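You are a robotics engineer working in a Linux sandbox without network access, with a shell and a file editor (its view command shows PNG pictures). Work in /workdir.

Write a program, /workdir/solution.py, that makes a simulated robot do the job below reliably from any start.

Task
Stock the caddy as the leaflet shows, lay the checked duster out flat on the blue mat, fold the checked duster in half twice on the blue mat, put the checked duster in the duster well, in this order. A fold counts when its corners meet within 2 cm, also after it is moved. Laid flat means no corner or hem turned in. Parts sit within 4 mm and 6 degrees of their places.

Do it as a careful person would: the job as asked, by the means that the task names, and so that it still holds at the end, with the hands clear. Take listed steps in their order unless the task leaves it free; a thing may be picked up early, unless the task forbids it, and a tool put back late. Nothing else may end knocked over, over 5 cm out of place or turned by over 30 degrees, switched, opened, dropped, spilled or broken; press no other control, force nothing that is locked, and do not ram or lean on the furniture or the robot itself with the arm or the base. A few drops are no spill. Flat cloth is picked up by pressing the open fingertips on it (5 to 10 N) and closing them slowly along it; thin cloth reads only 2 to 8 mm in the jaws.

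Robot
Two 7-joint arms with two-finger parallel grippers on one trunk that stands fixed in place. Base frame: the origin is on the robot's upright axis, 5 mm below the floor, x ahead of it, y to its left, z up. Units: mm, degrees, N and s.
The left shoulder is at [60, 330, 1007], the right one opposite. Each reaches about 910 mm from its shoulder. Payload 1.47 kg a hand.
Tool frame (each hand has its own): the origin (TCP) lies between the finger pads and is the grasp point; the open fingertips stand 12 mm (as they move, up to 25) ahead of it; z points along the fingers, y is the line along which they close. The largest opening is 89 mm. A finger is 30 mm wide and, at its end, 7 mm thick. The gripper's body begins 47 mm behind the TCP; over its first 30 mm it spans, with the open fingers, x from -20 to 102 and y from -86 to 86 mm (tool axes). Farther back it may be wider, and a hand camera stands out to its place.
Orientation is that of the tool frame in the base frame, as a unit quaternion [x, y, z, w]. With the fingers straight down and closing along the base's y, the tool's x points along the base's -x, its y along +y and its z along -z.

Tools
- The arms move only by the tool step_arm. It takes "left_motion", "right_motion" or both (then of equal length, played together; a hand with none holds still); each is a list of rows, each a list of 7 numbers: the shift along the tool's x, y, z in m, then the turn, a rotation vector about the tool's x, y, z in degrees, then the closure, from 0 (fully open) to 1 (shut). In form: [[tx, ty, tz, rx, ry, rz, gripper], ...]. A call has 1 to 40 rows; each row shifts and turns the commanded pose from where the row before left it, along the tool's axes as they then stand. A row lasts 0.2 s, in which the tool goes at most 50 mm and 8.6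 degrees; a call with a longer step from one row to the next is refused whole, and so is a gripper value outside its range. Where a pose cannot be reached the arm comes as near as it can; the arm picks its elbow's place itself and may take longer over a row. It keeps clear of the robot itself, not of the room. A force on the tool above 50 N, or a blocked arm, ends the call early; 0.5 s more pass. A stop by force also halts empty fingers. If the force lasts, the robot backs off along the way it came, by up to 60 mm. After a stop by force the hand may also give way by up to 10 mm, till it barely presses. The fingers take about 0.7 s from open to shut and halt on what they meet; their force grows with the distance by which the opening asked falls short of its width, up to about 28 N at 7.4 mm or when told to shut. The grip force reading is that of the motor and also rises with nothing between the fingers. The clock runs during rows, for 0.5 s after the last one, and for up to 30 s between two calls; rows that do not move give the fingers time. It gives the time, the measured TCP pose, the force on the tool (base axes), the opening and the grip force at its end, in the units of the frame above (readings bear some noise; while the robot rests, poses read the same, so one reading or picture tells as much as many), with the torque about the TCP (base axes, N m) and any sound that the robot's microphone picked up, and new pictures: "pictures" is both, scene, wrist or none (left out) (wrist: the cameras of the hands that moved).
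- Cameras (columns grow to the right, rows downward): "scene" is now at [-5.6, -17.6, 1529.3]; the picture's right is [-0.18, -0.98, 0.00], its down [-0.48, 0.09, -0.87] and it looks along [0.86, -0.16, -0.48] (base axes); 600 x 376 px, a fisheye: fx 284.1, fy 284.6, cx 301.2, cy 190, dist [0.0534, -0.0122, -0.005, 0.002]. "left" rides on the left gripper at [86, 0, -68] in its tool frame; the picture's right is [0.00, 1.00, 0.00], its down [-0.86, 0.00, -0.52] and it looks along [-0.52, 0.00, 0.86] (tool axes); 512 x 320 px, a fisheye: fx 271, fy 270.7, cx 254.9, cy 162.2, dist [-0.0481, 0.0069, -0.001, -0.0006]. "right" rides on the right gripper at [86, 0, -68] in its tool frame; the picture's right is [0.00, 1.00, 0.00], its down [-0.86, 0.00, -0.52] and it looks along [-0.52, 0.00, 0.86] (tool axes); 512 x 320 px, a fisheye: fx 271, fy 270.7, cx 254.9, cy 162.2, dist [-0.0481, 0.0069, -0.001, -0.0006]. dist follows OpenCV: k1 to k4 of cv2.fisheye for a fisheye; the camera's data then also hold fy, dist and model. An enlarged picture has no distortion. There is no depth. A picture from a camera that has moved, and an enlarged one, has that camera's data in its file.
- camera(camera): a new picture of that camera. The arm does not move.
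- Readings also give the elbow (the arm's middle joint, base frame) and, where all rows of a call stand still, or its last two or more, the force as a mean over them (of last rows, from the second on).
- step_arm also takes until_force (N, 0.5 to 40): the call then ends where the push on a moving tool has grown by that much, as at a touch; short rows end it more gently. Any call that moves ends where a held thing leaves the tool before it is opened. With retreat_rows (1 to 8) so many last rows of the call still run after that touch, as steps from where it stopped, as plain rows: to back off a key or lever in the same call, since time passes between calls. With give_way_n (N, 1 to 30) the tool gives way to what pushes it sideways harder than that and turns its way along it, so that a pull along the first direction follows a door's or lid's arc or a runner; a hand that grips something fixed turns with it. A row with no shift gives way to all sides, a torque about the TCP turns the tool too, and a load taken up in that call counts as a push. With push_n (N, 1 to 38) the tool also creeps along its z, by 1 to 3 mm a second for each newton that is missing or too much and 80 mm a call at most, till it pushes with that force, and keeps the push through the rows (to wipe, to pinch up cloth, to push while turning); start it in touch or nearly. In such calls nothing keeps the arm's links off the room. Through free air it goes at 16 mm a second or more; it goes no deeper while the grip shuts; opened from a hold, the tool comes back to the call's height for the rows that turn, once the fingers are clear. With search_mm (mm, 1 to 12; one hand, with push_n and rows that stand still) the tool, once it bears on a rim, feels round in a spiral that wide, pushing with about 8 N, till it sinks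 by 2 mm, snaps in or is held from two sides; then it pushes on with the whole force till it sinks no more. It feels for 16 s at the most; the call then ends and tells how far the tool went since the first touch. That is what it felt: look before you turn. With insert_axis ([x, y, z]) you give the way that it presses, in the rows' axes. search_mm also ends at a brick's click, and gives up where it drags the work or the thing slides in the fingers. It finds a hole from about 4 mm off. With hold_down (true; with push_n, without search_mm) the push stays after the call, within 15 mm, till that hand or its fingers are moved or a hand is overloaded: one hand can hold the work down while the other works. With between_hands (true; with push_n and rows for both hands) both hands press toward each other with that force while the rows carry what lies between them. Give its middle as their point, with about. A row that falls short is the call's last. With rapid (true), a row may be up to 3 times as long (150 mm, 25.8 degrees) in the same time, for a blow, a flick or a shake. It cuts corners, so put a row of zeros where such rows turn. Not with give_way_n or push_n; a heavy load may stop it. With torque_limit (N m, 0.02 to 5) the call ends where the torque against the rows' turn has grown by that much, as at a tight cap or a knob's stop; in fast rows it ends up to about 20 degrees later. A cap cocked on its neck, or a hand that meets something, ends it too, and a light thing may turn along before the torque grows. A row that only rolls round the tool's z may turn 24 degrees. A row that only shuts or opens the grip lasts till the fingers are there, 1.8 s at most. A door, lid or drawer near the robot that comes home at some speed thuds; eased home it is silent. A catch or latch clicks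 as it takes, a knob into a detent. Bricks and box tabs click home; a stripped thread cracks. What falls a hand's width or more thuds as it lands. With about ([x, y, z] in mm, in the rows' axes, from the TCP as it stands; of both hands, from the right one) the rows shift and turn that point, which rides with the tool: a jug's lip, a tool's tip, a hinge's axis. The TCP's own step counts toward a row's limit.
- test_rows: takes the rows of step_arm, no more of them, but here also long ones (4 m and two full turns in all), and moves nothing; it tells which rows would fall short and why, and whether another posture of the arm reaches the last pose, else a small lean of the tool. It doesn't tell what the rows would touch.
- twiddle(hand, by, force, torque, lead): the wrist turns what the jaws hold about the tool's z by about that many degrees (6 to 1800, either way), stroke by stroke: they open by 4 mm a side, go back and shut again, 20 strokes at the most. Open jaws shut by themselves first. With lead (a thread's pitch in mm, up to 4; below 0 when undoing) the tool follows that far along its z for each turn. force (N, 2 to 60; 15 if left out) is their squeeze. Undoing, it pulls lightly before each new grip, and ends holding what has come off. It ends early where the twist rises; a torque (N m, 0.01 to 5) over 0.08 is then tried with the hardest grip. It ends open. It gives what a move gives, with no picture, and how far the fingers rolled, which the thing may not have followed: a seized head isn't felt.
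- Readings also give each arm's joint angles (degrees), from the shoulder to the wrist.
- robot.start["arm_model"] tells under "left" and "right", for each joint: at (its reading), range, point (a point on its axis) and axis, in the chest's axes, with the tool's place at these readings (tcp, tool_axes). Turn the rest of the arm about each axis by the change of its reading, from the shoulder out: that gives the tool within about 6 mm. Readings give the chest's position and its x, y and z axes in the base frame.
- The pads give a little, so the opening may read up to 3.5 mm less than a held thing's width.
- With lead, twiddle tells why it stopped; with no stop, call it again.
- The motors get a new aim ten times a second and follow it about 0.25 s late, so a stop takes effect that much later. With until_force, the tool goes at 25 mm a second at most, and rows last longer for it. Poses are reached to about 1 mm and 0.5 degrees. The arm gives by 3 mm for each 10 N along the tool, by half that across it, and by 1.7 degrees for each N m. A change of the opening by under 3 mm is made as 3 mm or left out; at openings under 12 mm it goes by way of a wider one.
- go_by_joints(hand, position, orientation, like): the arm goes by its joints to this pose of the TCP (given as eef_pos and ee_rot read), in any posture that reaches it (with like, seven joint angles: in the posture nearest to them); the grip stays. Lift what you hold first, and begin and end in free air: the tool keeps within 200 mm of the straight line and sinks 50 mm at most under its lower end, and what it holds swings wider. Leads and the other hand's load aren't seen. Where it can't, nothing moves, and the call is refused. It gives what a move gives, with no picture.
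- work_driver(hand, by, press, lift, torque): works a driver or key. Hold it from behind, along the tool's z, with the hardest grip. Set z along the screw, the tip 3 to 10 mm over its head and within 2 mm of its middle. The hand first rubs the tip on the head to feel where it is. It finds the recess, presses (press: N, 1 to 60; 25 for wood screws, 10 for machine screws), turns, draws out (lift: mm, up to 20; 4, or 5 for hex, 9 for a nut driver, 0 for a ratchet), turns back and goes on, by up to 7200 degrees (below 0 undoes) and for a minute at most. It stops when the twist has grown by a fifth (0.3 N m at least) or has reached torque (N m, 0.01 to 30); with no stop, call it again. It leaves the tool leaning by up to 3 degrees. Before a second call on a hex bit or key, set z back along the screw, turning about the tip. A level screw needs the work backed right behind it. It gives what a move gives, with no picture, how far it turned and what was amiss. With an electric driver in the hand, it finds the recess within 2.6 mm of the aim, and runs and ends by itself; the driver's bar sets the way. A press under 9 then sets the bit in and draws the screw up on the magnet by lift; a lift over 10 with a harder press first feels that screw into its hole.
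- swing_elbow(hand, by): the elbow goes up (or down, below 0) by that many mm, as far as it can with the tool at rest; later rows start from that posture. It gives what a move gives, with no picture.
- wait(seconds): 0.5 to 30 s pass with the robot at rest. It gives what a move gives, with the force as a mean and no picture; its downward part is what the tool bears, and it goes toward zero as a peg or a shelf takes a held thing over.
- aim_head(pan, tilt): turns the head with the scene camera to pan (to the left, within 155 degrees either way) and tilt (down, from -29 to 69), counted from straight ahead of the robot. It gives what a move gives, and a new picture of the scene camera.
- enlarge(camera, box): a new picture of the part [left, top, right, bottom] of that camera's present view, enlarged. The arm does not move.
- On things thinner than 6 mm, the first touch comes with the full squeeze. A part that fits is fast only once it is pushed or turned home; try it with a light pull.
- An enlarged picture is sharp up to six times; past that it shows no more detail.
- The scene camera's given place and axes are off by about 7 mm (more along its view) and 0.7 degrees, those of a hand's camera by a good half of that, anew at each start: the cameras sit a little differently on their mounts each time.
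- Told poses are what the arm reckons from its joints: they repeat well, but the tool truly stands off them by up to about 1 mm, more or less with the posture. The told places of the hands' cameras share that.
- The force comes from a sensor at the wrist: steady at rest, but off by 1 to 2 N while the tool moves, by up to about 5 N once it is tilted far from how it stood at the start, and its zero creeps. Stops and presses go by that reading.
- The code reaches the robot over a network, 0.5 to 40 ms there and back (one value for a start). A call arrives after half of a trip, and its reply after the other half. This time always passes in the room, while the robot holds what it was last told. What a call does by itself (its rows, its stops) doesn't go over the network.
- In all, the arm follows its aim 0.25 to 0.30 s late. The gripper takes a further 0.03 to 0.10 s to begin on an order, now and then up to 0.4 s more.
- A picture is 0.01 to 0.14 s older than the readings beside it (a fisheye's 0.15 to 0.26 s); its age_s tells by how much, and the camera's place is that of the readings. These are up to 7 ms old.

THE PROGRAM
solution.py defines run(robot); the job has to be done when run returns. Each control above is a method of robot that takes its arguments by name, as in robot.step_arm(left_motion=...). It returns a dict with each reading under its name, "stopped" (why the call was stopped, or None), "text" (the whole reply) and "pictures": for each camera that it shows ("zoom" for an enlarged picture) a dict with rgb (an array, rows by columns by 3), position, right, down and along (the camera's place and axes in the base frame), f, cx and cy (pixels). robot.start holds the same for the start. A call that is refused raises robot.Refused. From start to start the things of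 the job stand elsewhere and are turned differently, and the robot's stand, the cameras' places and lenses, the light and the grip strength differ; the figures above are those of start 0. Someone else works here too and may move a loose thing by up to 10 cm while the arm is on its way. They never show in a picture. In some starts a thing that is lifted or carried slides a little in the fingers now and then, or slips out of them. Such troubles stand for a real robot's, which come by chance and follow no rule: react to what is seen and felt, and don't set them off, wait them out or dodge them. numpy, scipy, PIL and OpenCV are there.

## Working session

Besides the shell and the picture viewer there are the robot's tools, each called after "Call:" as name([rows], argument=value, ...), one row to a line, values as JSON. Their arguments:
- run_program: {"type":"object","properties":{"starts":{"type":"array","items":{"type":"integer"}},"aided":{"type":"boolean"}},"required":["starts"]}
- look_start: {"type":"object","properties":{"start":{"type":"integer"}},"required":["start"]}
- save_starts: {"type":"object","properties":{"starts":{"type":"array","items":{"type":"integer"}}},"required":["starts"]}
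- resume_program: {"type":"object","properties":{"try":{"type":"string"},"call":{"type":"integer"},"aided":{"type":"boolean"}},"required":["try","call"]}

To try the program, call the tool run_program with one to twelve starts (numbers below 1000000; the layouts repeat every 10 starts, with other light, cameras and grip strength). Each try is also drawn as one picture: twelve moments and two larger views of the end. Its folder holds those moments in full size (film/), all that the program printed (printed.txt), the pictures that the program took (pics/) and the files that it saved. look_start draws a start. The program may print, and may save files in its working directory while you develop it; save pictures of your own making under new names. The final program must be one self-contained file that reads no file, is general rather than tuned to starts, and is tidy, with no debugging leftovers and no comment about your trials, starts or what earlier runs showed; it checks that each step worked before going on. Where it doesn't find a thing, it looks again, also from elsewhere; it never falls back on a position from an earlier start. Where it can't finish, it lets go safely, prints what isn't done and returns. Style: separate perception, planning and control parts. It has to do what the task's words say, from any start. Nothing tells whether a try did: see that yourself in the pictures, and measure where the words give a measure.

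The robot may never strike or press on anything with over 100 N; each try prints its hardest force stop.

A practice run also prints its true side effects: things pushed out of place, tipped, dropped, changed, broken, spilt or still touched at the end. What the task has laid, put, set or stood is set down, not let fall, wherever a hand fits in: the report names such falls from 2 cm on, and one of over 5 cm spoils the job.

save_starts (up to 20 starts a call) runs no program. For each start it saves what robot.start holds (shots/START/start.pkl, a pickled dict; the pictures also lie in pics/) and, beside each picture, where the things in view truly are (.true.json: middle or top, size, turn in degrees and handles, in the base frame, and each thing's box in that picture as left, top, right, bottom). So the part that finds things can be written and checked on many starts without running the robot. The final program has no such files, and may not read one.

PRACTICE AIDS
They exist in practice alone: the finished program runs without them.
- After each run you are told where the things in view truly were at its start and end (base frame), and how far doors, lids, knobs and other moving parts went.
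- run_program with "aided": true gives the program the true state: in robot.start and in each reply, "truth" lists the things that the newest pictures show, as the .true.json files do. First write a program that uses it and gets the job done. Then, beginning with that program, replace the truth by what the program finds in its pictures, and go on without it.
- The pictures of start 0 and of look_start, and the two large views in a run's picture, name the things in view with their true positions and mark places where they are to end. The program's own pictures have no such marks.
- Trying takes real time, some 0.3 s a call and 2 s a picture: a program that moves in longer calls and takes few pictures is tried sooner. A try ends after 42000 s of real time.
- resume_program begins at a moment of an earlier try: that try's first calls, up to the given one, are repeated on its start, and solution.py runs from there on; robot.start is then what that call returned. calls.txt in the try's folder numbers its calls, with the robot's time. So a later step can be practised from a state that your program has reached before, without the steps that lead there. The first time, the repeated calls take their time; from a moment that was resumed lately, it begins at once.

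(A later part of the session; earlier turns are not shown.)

View /workdir/tmp/a.png

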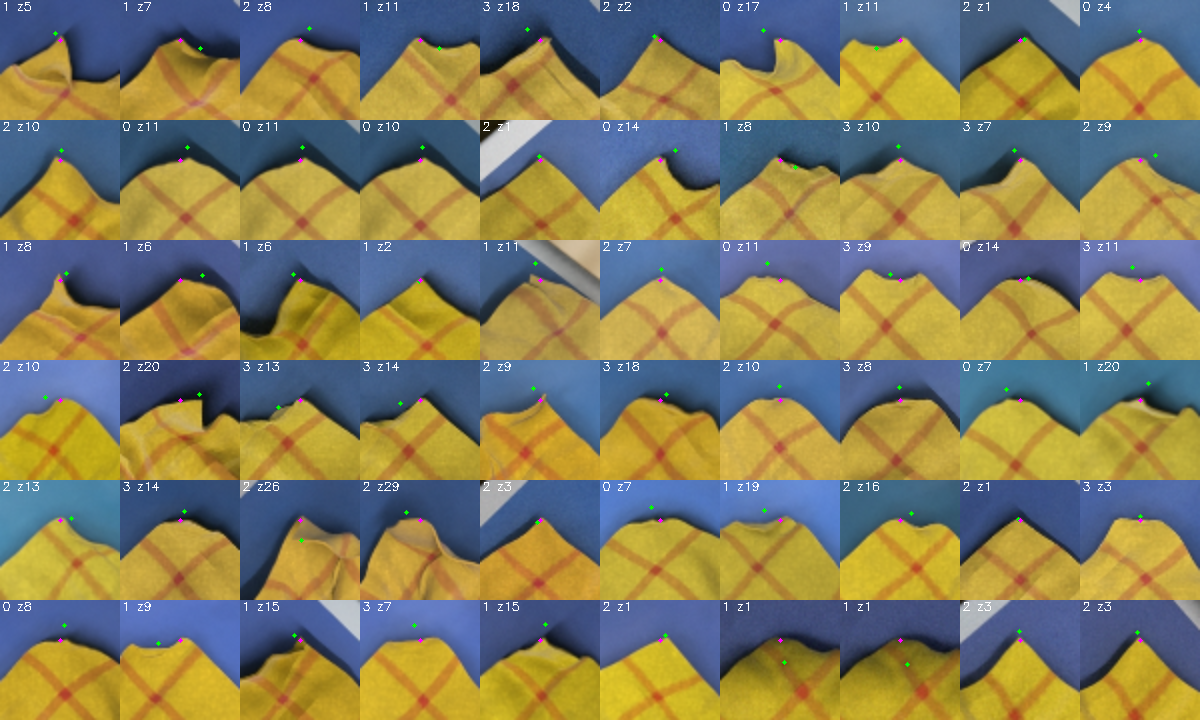

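```bash
cd /workdir && ls && wc -l src/*
```

```text
__pycache__
build.sh
exp
last.sh
lg.sh
lib.py
mk.sh
mksite.py
mont.py
old
ortho.py
pick.py
pics
res.sh
runs
shots
show.py
sm.sh
solution.py
src
src_040
src_064
src_090
src_094
src_097
start0
tmp
    88 src/dev.py
    85 src/explib.py
   195 src/p1_base.py
   195 src/p2_models.py
   262 src/p3_see.py
   261 src/p4_parts.py
   206 src/p5_cloth.py
   143 src/p6_plan.py
   233 src/p75_clothplan.py
   142 src/p7_partplan.py
   206 src/p8_control.py
    77 src/p90_site.py
   196 src/p92_stock.py
   440 src/p94_duster.py
    58 src/p96_run.py
  2787 total
```

```bash
cd /workdir && cat src/p94_duster.py src/p96_run.py
```

```text
# ======================================================================================
# The job: the duster
# ======================================================================================

TIP_DEPTH, DEEP_DEPTH, SHARP_CORNER = 19, 28, 19


class ClothHandler:
    """Looks at the duster, pinches it and lets it go."""

    def __init__(self, site):
        self.site, self.arms, self.mat = site, site.arms, site.mat
        self.ahead, self.left = site.mat.R[:, 0], site.mat.R[:, 1]
        sheet = self.look()
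        self.warmth, foot = sheet.warmth, leaflet_foot(sheet.view, self.mat)
        self.relief = site.relief([box.placed(self.mat) for box in leaflet_boxes(foot)])
        # Where its far left corner is to lie (in the mat's frame): as nearly between the arms as the mat allows.
        self.far_hem = min(115, foot - 40)
        self.left_hem = float(np.clip(100 - self.mat.p[1], 100, 215))
        DEV["D"] = self; log("foot", foot, self.far_hem, self.left_hem)  # DEV

    def outline_in(self, view, near=None):
        """The duster on the mat; near the table's front edge, with what juts out over it."""
        if near is not None and self.mat.local(near)[0] < TABLE_EDGE + 30:
            return Silhouette(view, self.mat * Pose([TABLE_EDGE + 35, -4, 0]), (90, MAT_SIZE[1] / 2 + 10), 0.25, 0.5, near)
        return Silhouette(view, self.mat * Pose([-6, -4, 0]), MAT_SIZE / 2 + [7, 10], near=near)

    def look(self, hands=HANDS):
        """The duster on the mat, seen from the head with these hands out of the way."""
        self.arms.park({hand: CLEAR_OF_MAT[hand] for hand in hands})
        DEV["tag"] = "s"  # DEV
        sheet = self.outline_in(self.site.cameras.look("scene", self.mat.p, 300))
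        log_cloth(self, sheet)  # DEV
        return sheet

    def refind(self, hand, tip, reach=35):
        found = self.outline_in(self.site.cameras.look(hand, tip.p, 65 + reach), tip.p + 8 * tip.inward).refind(tip, reach)
        if found is None:
            raise Trouble("the duster has been moved")
        return found

    def approach(self, paths):
        """Moves these hands, while a hand that has nothing to do goes out of their way."""
        idle = {hand: CLEAR_OF_MAT[hand] for hand in HANDS if not self.arms.holds(hand)
                and norm(self.arms.pose(hand).p - CLEAR_OF_MAT[hand].p) > 10}
        self.arms.travel({**idle, **paths}, settle=3)

    def peek(self, tip):
        """Finds a tip with the nearer hand's camera from straight above, where its height does not matter."""
        hand = min(HANDS, key=lambda side: abs(norm(tip.p - SHOULDERS[side]) - 650))
        self.arms.closure[hand] = 0.0
        self.approach({hand: peek_pose(hand, tip.p)})
        DEV["tag"] = "peek"  # DEV
        return self.refind(hand, tip)

    def hover(self, pinches):
        for hand, pinch in pinches.items():
            self.arms.closure[hand] = closure_for(pinch.opening)
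        self.approach({hand: pinch.pose.shifted(160 * UP) for hand, pinch in pinches.items()})
        self.arms.move({hand: pinch.pose.shifted(PINCH_HOVER * UP) for hand, pinch in pinches.items()}, settle=3)

    def set_down(self, pinches):
        arms = self.arms
        for hand, pinch in pinches.items():
            arms.closure[hand] = closure_for(pinch.opening)
        arms.move({hand: [pinch.pose.shifted(rise * UP - pinch.shift) for rise in (35, 9)]
                   for hand, pinch in pinches.items()}, speed=90)
        for hand in pinches:
            arms.touch(hand, arms.pose(hand).shifted(-25 * UP), 3, speed=12)

    def stroke(self, pinches, force, opening):
        """Sets the fingertips down and moves them along the cloth to this opening."""
        arms = self.arms
        self.set_down(pinches)
        arms.press_and_grip({hand: pinch.shift for hand, pinch in pinches.items()}, force, opening)
        forces = [arms.force(hand) for hand in pinches]  # DEV
        arms.lift(pinches, 14, 60)
        log("gather" if opening == 0 else "smooth", DEV["n"], [(h, self.mat.local(p.point)[:2], tool_coordinates(h, p.pose)[3:].round(), p.opening, arms.opening(h)) for h, p in pinches.items()], forces)  # DEV

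    def gather(self, pinches):
        self.stroke(pinches, 7, 0)

    def take(self, pinches, reach=35):
        """Pinches tips one after the other, each where the hand's camera finds it."""
        self.hover(pinches)
        for hand, pinch in pinches.items():
            for deeper in (0, 4, 9, 16):
                DEV["tag"] = "hover"  # DEV
                aimed = pinch.aimed_at(self.refind(hand, pinch.tip, reach), deeper)
                self.gather({hand: aimed})
                if self.arms.opening(hand) > DOUBLED_CLOTH:
                    break
                self.arms.move({hand: aimed.pose.shifted(6 * UP)}, speed=60)
                self.arms.grip({hand: aimed.opening})
                self.arms.move({hand: pinch.pose.shifted(PINCH_HOVER * UP)}, speed=120, settle=3)
            else:
                raise Trouble("the duster could not be pinched")

    def release(self, hands):
        self.arms.grip(dict.fromkeys(hands, RELEASE_OPENING))
        self.arms.play(self.arms.rows_along({hand: [self.arms.pose(hand) * Pose(-32 * UP)] for hand in hands}, 50))
        self.arms.lift(hands, 150, 200)

    def lay_down(self, paths, speed):
        """Follows the paths, lets go at their ends and rises."""
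        self.arms.move(paths, speed=speed, loaded=True)
        log_truth(self, "down")  # DEV
        self.release(paths)

    def carry(self, pinches, paths, least_opening):
        """Pinches the cloth and lays it down along the paths."""
        self.hover(pinches)
        self.stroke(pinches, 5, 0)
        record(self, "pinched", pinches)  # DEV
        if min(map(self.arms.opening, pinches)) < least_opening:
            raise Trouble("the fingers did not catch the duster")
        self.lay_down(paths, 90)

    def shove(self, points, motions, opening):
        """Presses open fingers on the cloth at these points, from left to right, and slides it through the motions."""
        crews = [[hand] for hand in HANDS] if len(points) == 2 else [HANDS]
        presses = choose([[press for hand in crew for press in shoving_options(hand, point, self.left, opening, motions, self.relief)]
                          for crew, point in zip(crews, points)])
        self.hover(presses)
        self.set_down(presses)
        self.arms.wipe({hand: [motion * self.arms.pose(hand) for motion in motions] for hand in presses}, 3)
        log("slid", [(h, p.tilt, self.arms.force(h)) for h, p in presses.items()])  # DEV
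        self.arms.lift(presses, 30, 60)
        self.arms.lift(presses, 170, 200)
        return self.look()

    def let_go(self):
        """Frees the hands: they back away from the table's edge, or lower what they hold onto the mat, and rise."""
        arms, paths = self.arms, {}
        arms.aims.clear()
        for hand in HANDS:
            pose = arms.pose(hand)
            if np.all(self.mat.local(pose.p)[::2] < (TABLE_EDGE, 50)):
                arms.grip({hand: max(arms.opening(hand), 30)})
                arms.play(arms.rows_along({hand: [pose.shifted(-40 * self.ahead)]}, 50))
            elif arms.holds(hand):
                place = self.mat(np.clip(self.mat.local(pose.p), [-120, -200, 35], [self.far_hem, 200, 35]))
                above = at_height(place, max(pose.p[2], place[2]))
                paths[hand] = [within_reach(hand, Pose(p, pose.R)) for p in (at_height(pose.p, above[2]), above, place)]
        if paths:
            arms.play(arms.rows_along(paths, 80))
            self.release(paths)
        arms.grip(dict.fromkeys(HANDS, 30))
        arms.lift([hand for hand in HANDS if arms.pose(hand).p[2] < self.mat.p[2] + 180], 170, 120)


class Spreader(ClothHandler):
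    """Turns the heap into a flat square."""

    def spread(self, loose_side=180):
        """Lays the duster out until it lies flat and true. A heap is first taken at loose_side."""
        setbacks = 0
        for attempt in range(12):
            corners = None
            try:
                sheet = self.fetch()
                if sheet.lies_open():
                    sheet, corners = self.smooth_corners(sheet)
                    if corners and self.suits_folding(sheet, corners, attempt):
                        record(self, "FLAT", corners); log("FLAT")  # DEV
                        return sheet
                pinches, yaws = self.take_hem(sheet, corners, setbacks // 2) or self.draw_out(sheet, loose_side)
                self.lay_out(pinches, yaws, self.stretch(pinches, yaws))
                setbacks = 0
            except Trouble:
                setbacks += 1
                log("TROUBLE", traceback.format_exc().splitlines()[-1])  # DEV
                self.let_go()
            loose_side = 180 + 70 * np.sin(2 * attempt + 1)
        raise Trouble("the duster does not lie flat")

    def fetch(self):
        """Gives the duster on the mat, after bringing it back from the table's edge, the well or the way to it."""
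        for _ in range(3):
            sheet = self.look()
            if sheet.share > 0.12 and self.mat.local(sheet.middle)[1] < 190:
                depths = self.mat.local(sheet.outline)[:, 0]
                if np.sum(depths < TABLE_EDGE + 5) > 100 and depths.max() < self.far_hem - 25:
                    return self.shove(sheet.inner_points()[:1], [Pose(45 * self.ahead)], 80)
                return sheet
            self.arms.park(PARKED)
            frame = self.site.caddy * Pose([-30, -110, 5])
            sheet = Silhouette(self.site.cameras.look("scene", frame.p, 300), frame, (190, 220), 0.72 * self.warmth)
            self.carry(*plan_fetching(sheet.inner_points(), self.relief), 0.5)
        raise Trouble("the duster does not come back onto the mat")

    def smooth_corners(self, sheet):
        """Measures the corners closely and smooths blunt ones; gives the sheet and, if all of them show, the corners."""
        for tolerances in ((8, -np.inf, -np.inf, 8), (14,) * 4, (np.inf,) * 4):
            try:
                corners = [self.peek(corner) for corner in sheet.corners]
            except Trouble:
                return sheet, None
            log("peek", DEV["n"], [(self.mat.local(t.p)[:2].round(), round(t.bluntness)) for t in corners]); DEV["quad"] = sheet; record(self, "PEEK", corners)  # DEV
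            blunt = [corner for corner, tolerance in zip(corners, tolerances) if corner.bluntness > tolerance]
            if not blunt:
                return sheet, corners
            for corner in blunt:
                self.smooth(corner)
                self.pat(self.peek(corner))
            sheet = self.look()

    def smooth(self, corner):
        """Strokes a corner outward with opening fingers, if a hand can get there."""
        start = corner.p + 30 * corner.inward
        options = [option for hand in HANDS for option in smoothing_options(hand, start, -corner.inward, self.relief)]
        if options:
            strokes = choose([options])
            self.hover(strokes)
            self.stroke(strokes, 5, SMOOTHING_SPAN)
            self.arms.lift(strokes, 150, 200)

    def pat(self, corner):
        """Pushes a tip that stands up outward and presses it down, if a hand can get there."""
        options = [option for hand in HANDS for option in patting_options(hand, corner, self.relief)]
        if options:
            (hand, pat), = choose([options]).items()
            self.hover({hand: pat})
            path = [pat.pose.shifted(rise * UP - back * pat.shift) for rise, back in ((35, 1), (9, 1), (8, 0))]
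            self.arms.move({hand: path}, speed=60)
            self.arms.press(hand, 6)
            self.arms.lift([hand], 150, 200)

    def suits_folding(self, sheet, corners, leniency):
        places = self.mat.local([corner.p for corner in sheet.corners])
        log("misfit", fold_misfit(places), fold_misfit(np.array([c.p for c in corners])))  # DEV
        return (max(corner.bluntness for corner in corners) <= SHARP_CORNER and fold_misfit(places) < 10 + leniency
                and np.all(np.abs(places[:, :2]) < MAT_SIZE / 2 + 3) and abs(heading(places[2] - places[3])) < 15)

    def draw_out(self, sheet, side):
        """Lifts the heap by its tip on this side and trails it across the mat; the left hand takes the trailing end."""
        pinches = choose([tip_options("right", sheet.extreme(toward(side)), DEEP_DEPTH, self.relief)])
        stations = [(pinches["right"].point + 180 * UP, pinches["right"].yaw),
                    *((self.mat([-60, y, z]), -30) for y, z in ((190, 390), (165, 340), (20, 150), (-60, 85)))]
        path = plan_route(pinches, {"right": stations}, self.relief)["right"]
        self.take(pinches, reach=60)
        self.arms.move({"right": path[:2]}, speed=180, settle=4)
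        self.arms.move({"right": path[2:]}, speed=140)
        tail = self.look(["left"]).extreme(self.left)
        left = choose([tip_options("left", tail, DEEP_DEPTH, self.relief), [Option("right", path[-1], 0)]],
                      rises=(0, PINCH_HOVER, 160))["left"]
        self.take({"left": left}, reach=60)
        return {"left": left, **pinches}, {"left": -45, "right": 45}

    def take_hem(self, sheet, corners, rank):
        """Pinches the two tips that most likely are the ends of a hem, or the pair of this rank after them, if any.

        Gives the pinches and how each is to be turned. Once all corners show, the blunter ones are left to trail.
        """
        if sheet.share < 0.42:
            return None
        if corners:
            pairs = [(-(a.bluntness + b.bluntness) / 30, (a, b)) for a, b in zip(corners, corners[1:] + corners[:1])]
        else:
            pairs = [(sheet.hem_likeness(a, b), (a, b)) for a, b in itertools.combinations(sheet.tips(), 2)
                     if norm(a.p - b.p) > 130]
        plans = []
        for merit, pair in sorted(pairs, key=lambda scored: -scored[0])[:5]:
            for tips in (dict(zip(HANDS, pair)), dict(zip(HANDS, pair[::-1]))):
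                line = unit(tips["left"].p - tips["right"].p)
                face = np.sign(np.cross(line, sheet.middle - tips["right"].p)[2])
                goals = {hand: Tip(self.mat([self.far_hem, y, 0]), face * unit(-self.ahead + side * self.left))
                         for hand, y, side in (("left", self.left_hem, -1), ("right", self.left_hem - DUSTER_SIZE, 1))}
                if line @ self.left > -0.3:
                    with contextlib.suppress(Trouble):
                        pinches = choose([tip_options(hand, tip, TIP_DEPTH if tip.trueness > 0.55 else DEEP_DEPTH,
                                                      self.relief, goals[hand]) for hand, tip in tips.items()],
                                         rises=(0, -PINCH_HOVER))
                        cost = sum(pinch.cost for pinch in pinches.values()) / 500 - 0.1 * line @ self.left
                        plans.append((merit - cost, pinches, goals))
                        log("   pair", [(self.mat.local(t.p)[:2].round(), t.trueness) for t in tips.values()], merit, cost)  # DEV
        if len(plans) <= rank:
            return None
        _, pinches, goals = sorted(plans, key=lambda plan: -plan[0])[rank]
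        self.take(pinches, reach=50)
        return pinches, {hand: pinches[hand].yaw_for(goal.inward, goal.p) for hand, goal in goals.items()}

    def stretch(self, pinches, yaws):
        """Lifts the cloth and draws the hands apart until it is taut; gives the width between them."""
        held = {hand: self.arms.pose(hand)(pinch.pose.local(pinch.point)) for hand, pinch in pinches.items()}
        slack = np.clip(norm(held["left"] - held["right"]), 130, 215)
        stations = {}
        for hand, y in (("left", 185), ("right", 185 - slack)):
            low, high = at_height(held[hand], self.mat.p[2] + 110), self.mat([-80, y, 310])
            yaw = tool_coordinates(hand, self.arms.pose(hand))[3]
            stations[hand] = [(low + share * (high - low), yaw + share * (yaws[hand] - yaw)) for share in (0.1, 0.5, 1)]
        paths = plan_route(pinches, stations, self.relief)
        self.arms.move(paths, speed=160, loaded=True)
        self.arms.touch("right", paths["right"][-1].shifted((slack - 420) * self.left), 2.5)
        width = norm(self.arms.pose("left")([0, 0, 25]) - self.arms.pose("right")([0, 0, 25]))
        log("width", width, self.arms.force("right"), [self.arms.opening(h) for h in HANDS])  # DEV
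        if min(map(self.arms.opening, HANDS)) < 1:
            raise Trouble("the duster slipped out of the fingers")
        return width

    def lay_out(self, pinches, yaws, width):
        """Lets the cloth hang in front of the table and draws it over the edge onto the mat."""
        inset = norm(pinches["left"].point - pinches["left"].tip.p) / np.sqrt(2)
        end = self.far_hem - inset - np.interp(width, (285, 335), (0, 45))
        left = min(max(self.left_hem - inset, width - 205), 195)
        stations = {hand: [(self.mat([x, left + offset, z]), yaws[hand])
                           for x, z in ((-250, 295), (-250, 200), (-150, 90), (end - 40, 22), (end, 4))]
                    for hand, offset in (("left", 0), ("right", 4 - width))}
        self.lay_down(plan_route(pinches, stations, self.relief), 140)


class Folder(Spreader):
    """Folds the duster: takes its near hem over the table's edge, turns it over and lays that hem on the other one."""

    def turn_left(self, sheet, goal):
        """Slides the cloth to goal with a quarter turn, where its corners stay on the mat meanwhile."""
        first, second, third, fourth = (corner.p for corner in sheet.corners)
        middle, spin = (first + second + third + fourth) / 4, 180 - heading(third - second + fourth - first) + self.mat.yaw
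        room = MAT_SIZE / 2 + 5 - norm(third - first) / 2
        pivot = self.mat([*np.clip(self.mat.local(goal)[:2], -room, room), 0])
        stations = ((pivot, spin / 20), (pivot, spin / 2), (pivot, spin * 0.9), (goal, spin))
        return self.shove([middle], [displacement(middle, *station) for station in stations], 80)

    def push_over_edge(self, sheet, layers):
        """Slides the cloth until its near corners jut out over the table's edge; gives the head's view and its corners."""
        right, left = self.peek(sheet.corners[0]).p, self.peek(sheet.corners[3]).p
        middle, along = (right + left) / 2, unit(left - right)
        goal = self.mat([TABLE_EDGE - OVERHANGS[layers], min(self.mat.local(middle)[1], 170 - norm(left - right) / 2), 0])
        motion, inward = displacement(middle, goal, heading(self.left) - heading(along)), np.cross(along, UP)
        if layers == 1:
            slid = self.shove([left + 60 * inward - 50 * along, right + 60 * inward + 50 * along], [motion], 60)
        else:
            slid = self.shove([middle + 75 * inward], [motion], 80)
        DEV["F"] = dict(K0=self.mat.local(true_corners()), n0=DEV["n"], rigid=self.mat.local(motion(np.array([left, right])))) if DEV["truth"] else {}  # DEV
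        return slid.view, [self.peek(Tip(motion(corner.p), motion.R @ corner.inward)) for corner in sheet.corners]

    def scoop(self, hand, corner, layers):
        """Raises the lower finger under a jutting corner and shuts the upper one on it; gives the fingertips' place."""
        arms = self.arms
        grip = vec(SCOOP_X, self.mat.local(corner.p)[1] - OUTWARD[hand] * SCOOP_DEPTHS[layers], 0)
        path = functools.partial(side_paths, self.relief, {hand: grip})
        arms.closure[hand] = closure_for(SCOOP_OPENING)
        self.approach(path([(-10, 30, 170, 0)], SCOOP_OPENING))
        for _ in range(2):
            arms.move(path(SCOOPING, SCOOP_OPENING), speed=70, settle=0)
            joints(self, "low"); wrists(self, "under", hands=[hand])  # DEV
            arms.move(path(RAISING, SCOOP_OPENING), speed=30, settle=1)
            wrists(self, "scooped", hands=[hand])  # DEV
            arms.move_and_grip(path([(0, 3, 2, 0)], 36), 36, 30)
            arms.move_and_grip(path([(0, 0, 3, 0)]), 0, 12)
            wrists(self, "shut", hands=[hand]); DEV["F"]["op"] = [arms.opening(h) for h in HANDS]  # DEV
            if -0.4 < arms.opening(hand) - LAYER * layers < 2.5:
                return grip
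            arms.move_and_grip(path([(-3, 5, 0, 0)], 36), 36, 30)
            arms.move_and_grip(path([(-32, 45, 20, 0)], SCOOP_OPENING), SCOOP_OPENING, 50)
        raise Trouble("the fingers did not catch the hem")

    def take_corners(self, sheet, layers, hands):
        """Grips the near corners by their faces; gives the head's view and the corners from before, and the grips."""
        for _ in range(3):
            if not sheet.has_layers(layers):
                break
            try:
                view, corners = self.push_over_edge(sheet, layers)
                return view, corners, {hand: self.scoop(hand, corners[k], layers) for hand, k in zip(hands, (3, 0))}
            except Trouble:
                log("TROUBLE", traceback.format_exc().splitlines()[-1])  # DEV
                self.let_go()
                sheet = self.fetch()
        raise Trouble("the duster's corners could not be taken")

    def fold(self, sheet, layers):
        """Folds the near half of the cloth onto the far half."""
        arms, mat, relief = self.arms, self.mat, self.relief
        before, (right, far_right, far_left, left), grips = self.take_corners(sheet, layers, HANDS)
        held, free = mat.local([left.p, right.p]), mat.local([far_left.p, far_right.p])
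        arms.move(side_paths(relief, grips, PULLING), speed=80, loaded=True)
        joints(self, "pulled"); DEV["tag"] = "pulled"  # DEV
        after = self.site.cameras.look("scene", mat.p, 300)
        pulled = mat.local([follow_corner(corner, before, after, mat.R @ PULLED) for corner in (far_left, far_right)])
        pull = displacement(free.mean(0), pulled.mean(0) + CREEP, heading(pulled[0] - pulled[1]) - heading(free[0] - free[1]))
        motion = pull * best_fold(held, free, (1, 1) if layers == 1 else (1, 0.2))
        places = {hand: motion(grip) for hand, grip in grips.items()}
        DEV["F"].update(tips=[mat.local(arms.pose(h)([0, 0, 25])) for h in HANDS], held=held, free=free, pulled=pulled, grips=grips, places=places, aimed=motion(held), K1=mat.local(true_corners()), n1=DEV["n"]) if DEV["truth"] else None  # DEV
        arms.move(plan_turning_over(relief, grips, places), speed=75, loaded=True)
        wrists(self, "down"); joints(self, "down"); log_truth(self, "down"); DEV["F"].update(K2=mat.local(true_corners()), tips2=[mat.local(arms.pose(h)([0, 0, 25])) for h in HANDS]) if DEV["truth"] else None  # DEV
        if min(map(arms.opening, HANDS)) < 0.7:
            raise Trouble("the duster slipped out of the fingers")
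        arms.grip(dict.fromkeys(HANDS, 14))
        arms.move(side_paths(relief, places, WITHDRAWING[:1]), speed=60, settle=0)
        arms.move(side_paths(relief, places, WITHDRAWING[1:]), settle=0)
        return self.look()

    def fold_twice(self, sheet):
        """Leaves a square with the duster's four corners at the near left."""
        for layers, which in ((1, "first"), (2, "second")):
            sheet = self.fold(sheet, layers)
            record(self, f"F{layers}", sheet)  # DEV
            with contextlib.suppress(Trouble): [self.peek(c) for c in sheet.corners[layers:3]]  # DEV
            if not sheet.has_layers(2 * layers):
                raise Trouble(f"the {which} fold went wrong")
            sheet = self.turn_left(sheet, self.mat([DUSTER_SIZE / 2 / layers - 180, np.clip(-self.mat.p[1], 0, 95), 0]))
            record(self, "TURNED" if layers == 1 else "READY", sheet)  # DEV
        return sheet


class Duster(Folder):
    """Stows the folded duster."""

    def view_from_above(self, hand, point):
        self.arms.closure[hand] = 0.0
        self.approach({hand: peek_pose(hand, point)})
        DEV["tag"] = "top"  # DEV
        return self.site.cameras.look(hand, point, 150)

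    def height_at(self, hand, corner, depths):
        """How high the fingertips come to stand on the layers so far within a corner."""
        pose = probing_pose(hand, corner, depths)
        self.arms.move({hand: [self.arms.pose(hand).shifted(18 * UP), pose.shifted(24 * UP), pose.shifted(12 * UP)]}, speed=90, settle=1)
        return self.arms.press(hand, 5) - pose.p[2]

    def corners_meet(self, hand, corner):
        self.arms.closure[hand] = 1.0
        self.approach({hand: probing_pose(hand, corner, (0, 0)).shifted(60 * UP)})
        DEV["probes"] = [(d, self.height_at(hand, corner, d), self.arms.force(hand)[2]) for d in ((45, 45), (26, 26), (19, 19), (12, 12), (5, 5), (12, 26), (26, 12), (4, 26), (26, 4), (30, -15))]  # DEV
        self.arms.lift([hand], 150, 200)
        self.arms.closure[hand] = 0.0

    def stow(self, square):
        """Takes the four corners together over the table's edge, and trails the cloth behind them into the well."""
        if DEV.get("probe"): c = self.peek(square.corners[3]); self.corners_meet("left", c); DEV["v1"] = self.mat.local(c.p); square = self.look(); record(self, "PROBED", square)  # DEV
        grips = self.take_corners(square, 4, ["left"])[2]
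        self.arms.move(side_paths(self.relief, grips, [(5, 0, 35, 0)]), speed=70, settle=0)
        self.lay_down(plan_stowing(self.arms.pose("left"), self.site.caddy, self.relief), 80)
        square = Silhouette(self.view_from_above("left", self.site.caddy.p), self.site.caddy, (WELL_SIZE / 2,) * 2)
        record(self, "WELL", square)  # DEV
        if not square.has_layers(4):
            raise Trouble("the duster does not lie folded in the well")


# ======================================================================================
# The job: all of it
# ======================================================================================

STEPS = ("stocking the caddy", "laying the duster out flat", "folding it twice", "putting it in the well")
DUSTER_TRIES = 4


class Job:
    """Takes the steps in their order, and counts those that are done."""

    def __init__(self, robot):
        self.site, self.done = Site(robot), 0
        DEV["site"] = self.site  # DEV

    def work(self):
        self.site.survey()
        stocker = Stocker(self.site)
        stocker.stock()
        if stocker.missing():
            raise Trouble("not in place: " + ", ".join(part.name for part in stocker.missing()))
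        self.done = 1
        log("STOCKED")  # DEV
        self.tidy_duster(Duster(self.site))

    def tidy_duster(self, duster):
        """Whatever goes wrong with the duster, it is laid out anew."""
        for attempt in range(DUSTER_TRIES):
            try:
                self.done = 1
                sheet = duster.spread(-45 if attempt else 180)
                self.done = 2
                square = duster.fold_twice(sheet)
                self.done = 3
                duster.stow(square)
                self.done = 4
                return
            except Trouble:
                log("TROUBLE!", traceback.format_exc().splitlines()[-1])  # DEV
                duster.let_go()
                if attempt == DUSTER_TRIES - 1:
                    raise

    def clear_hands(self):
        with contextlib.suppress(Trouble):
            self.site.arms.closure.update(dict.fromkeys(HANDS, 0.0))
            self.site.arms.park(PARKED)


def run(robot):
    job = Job(robot)
    try:
        job.work()
    except Trouble as trouble:
        print(f"Not done: {', '.join(STEPS[job.done:])} ({trouble}).")
    job.clear_hands()
```

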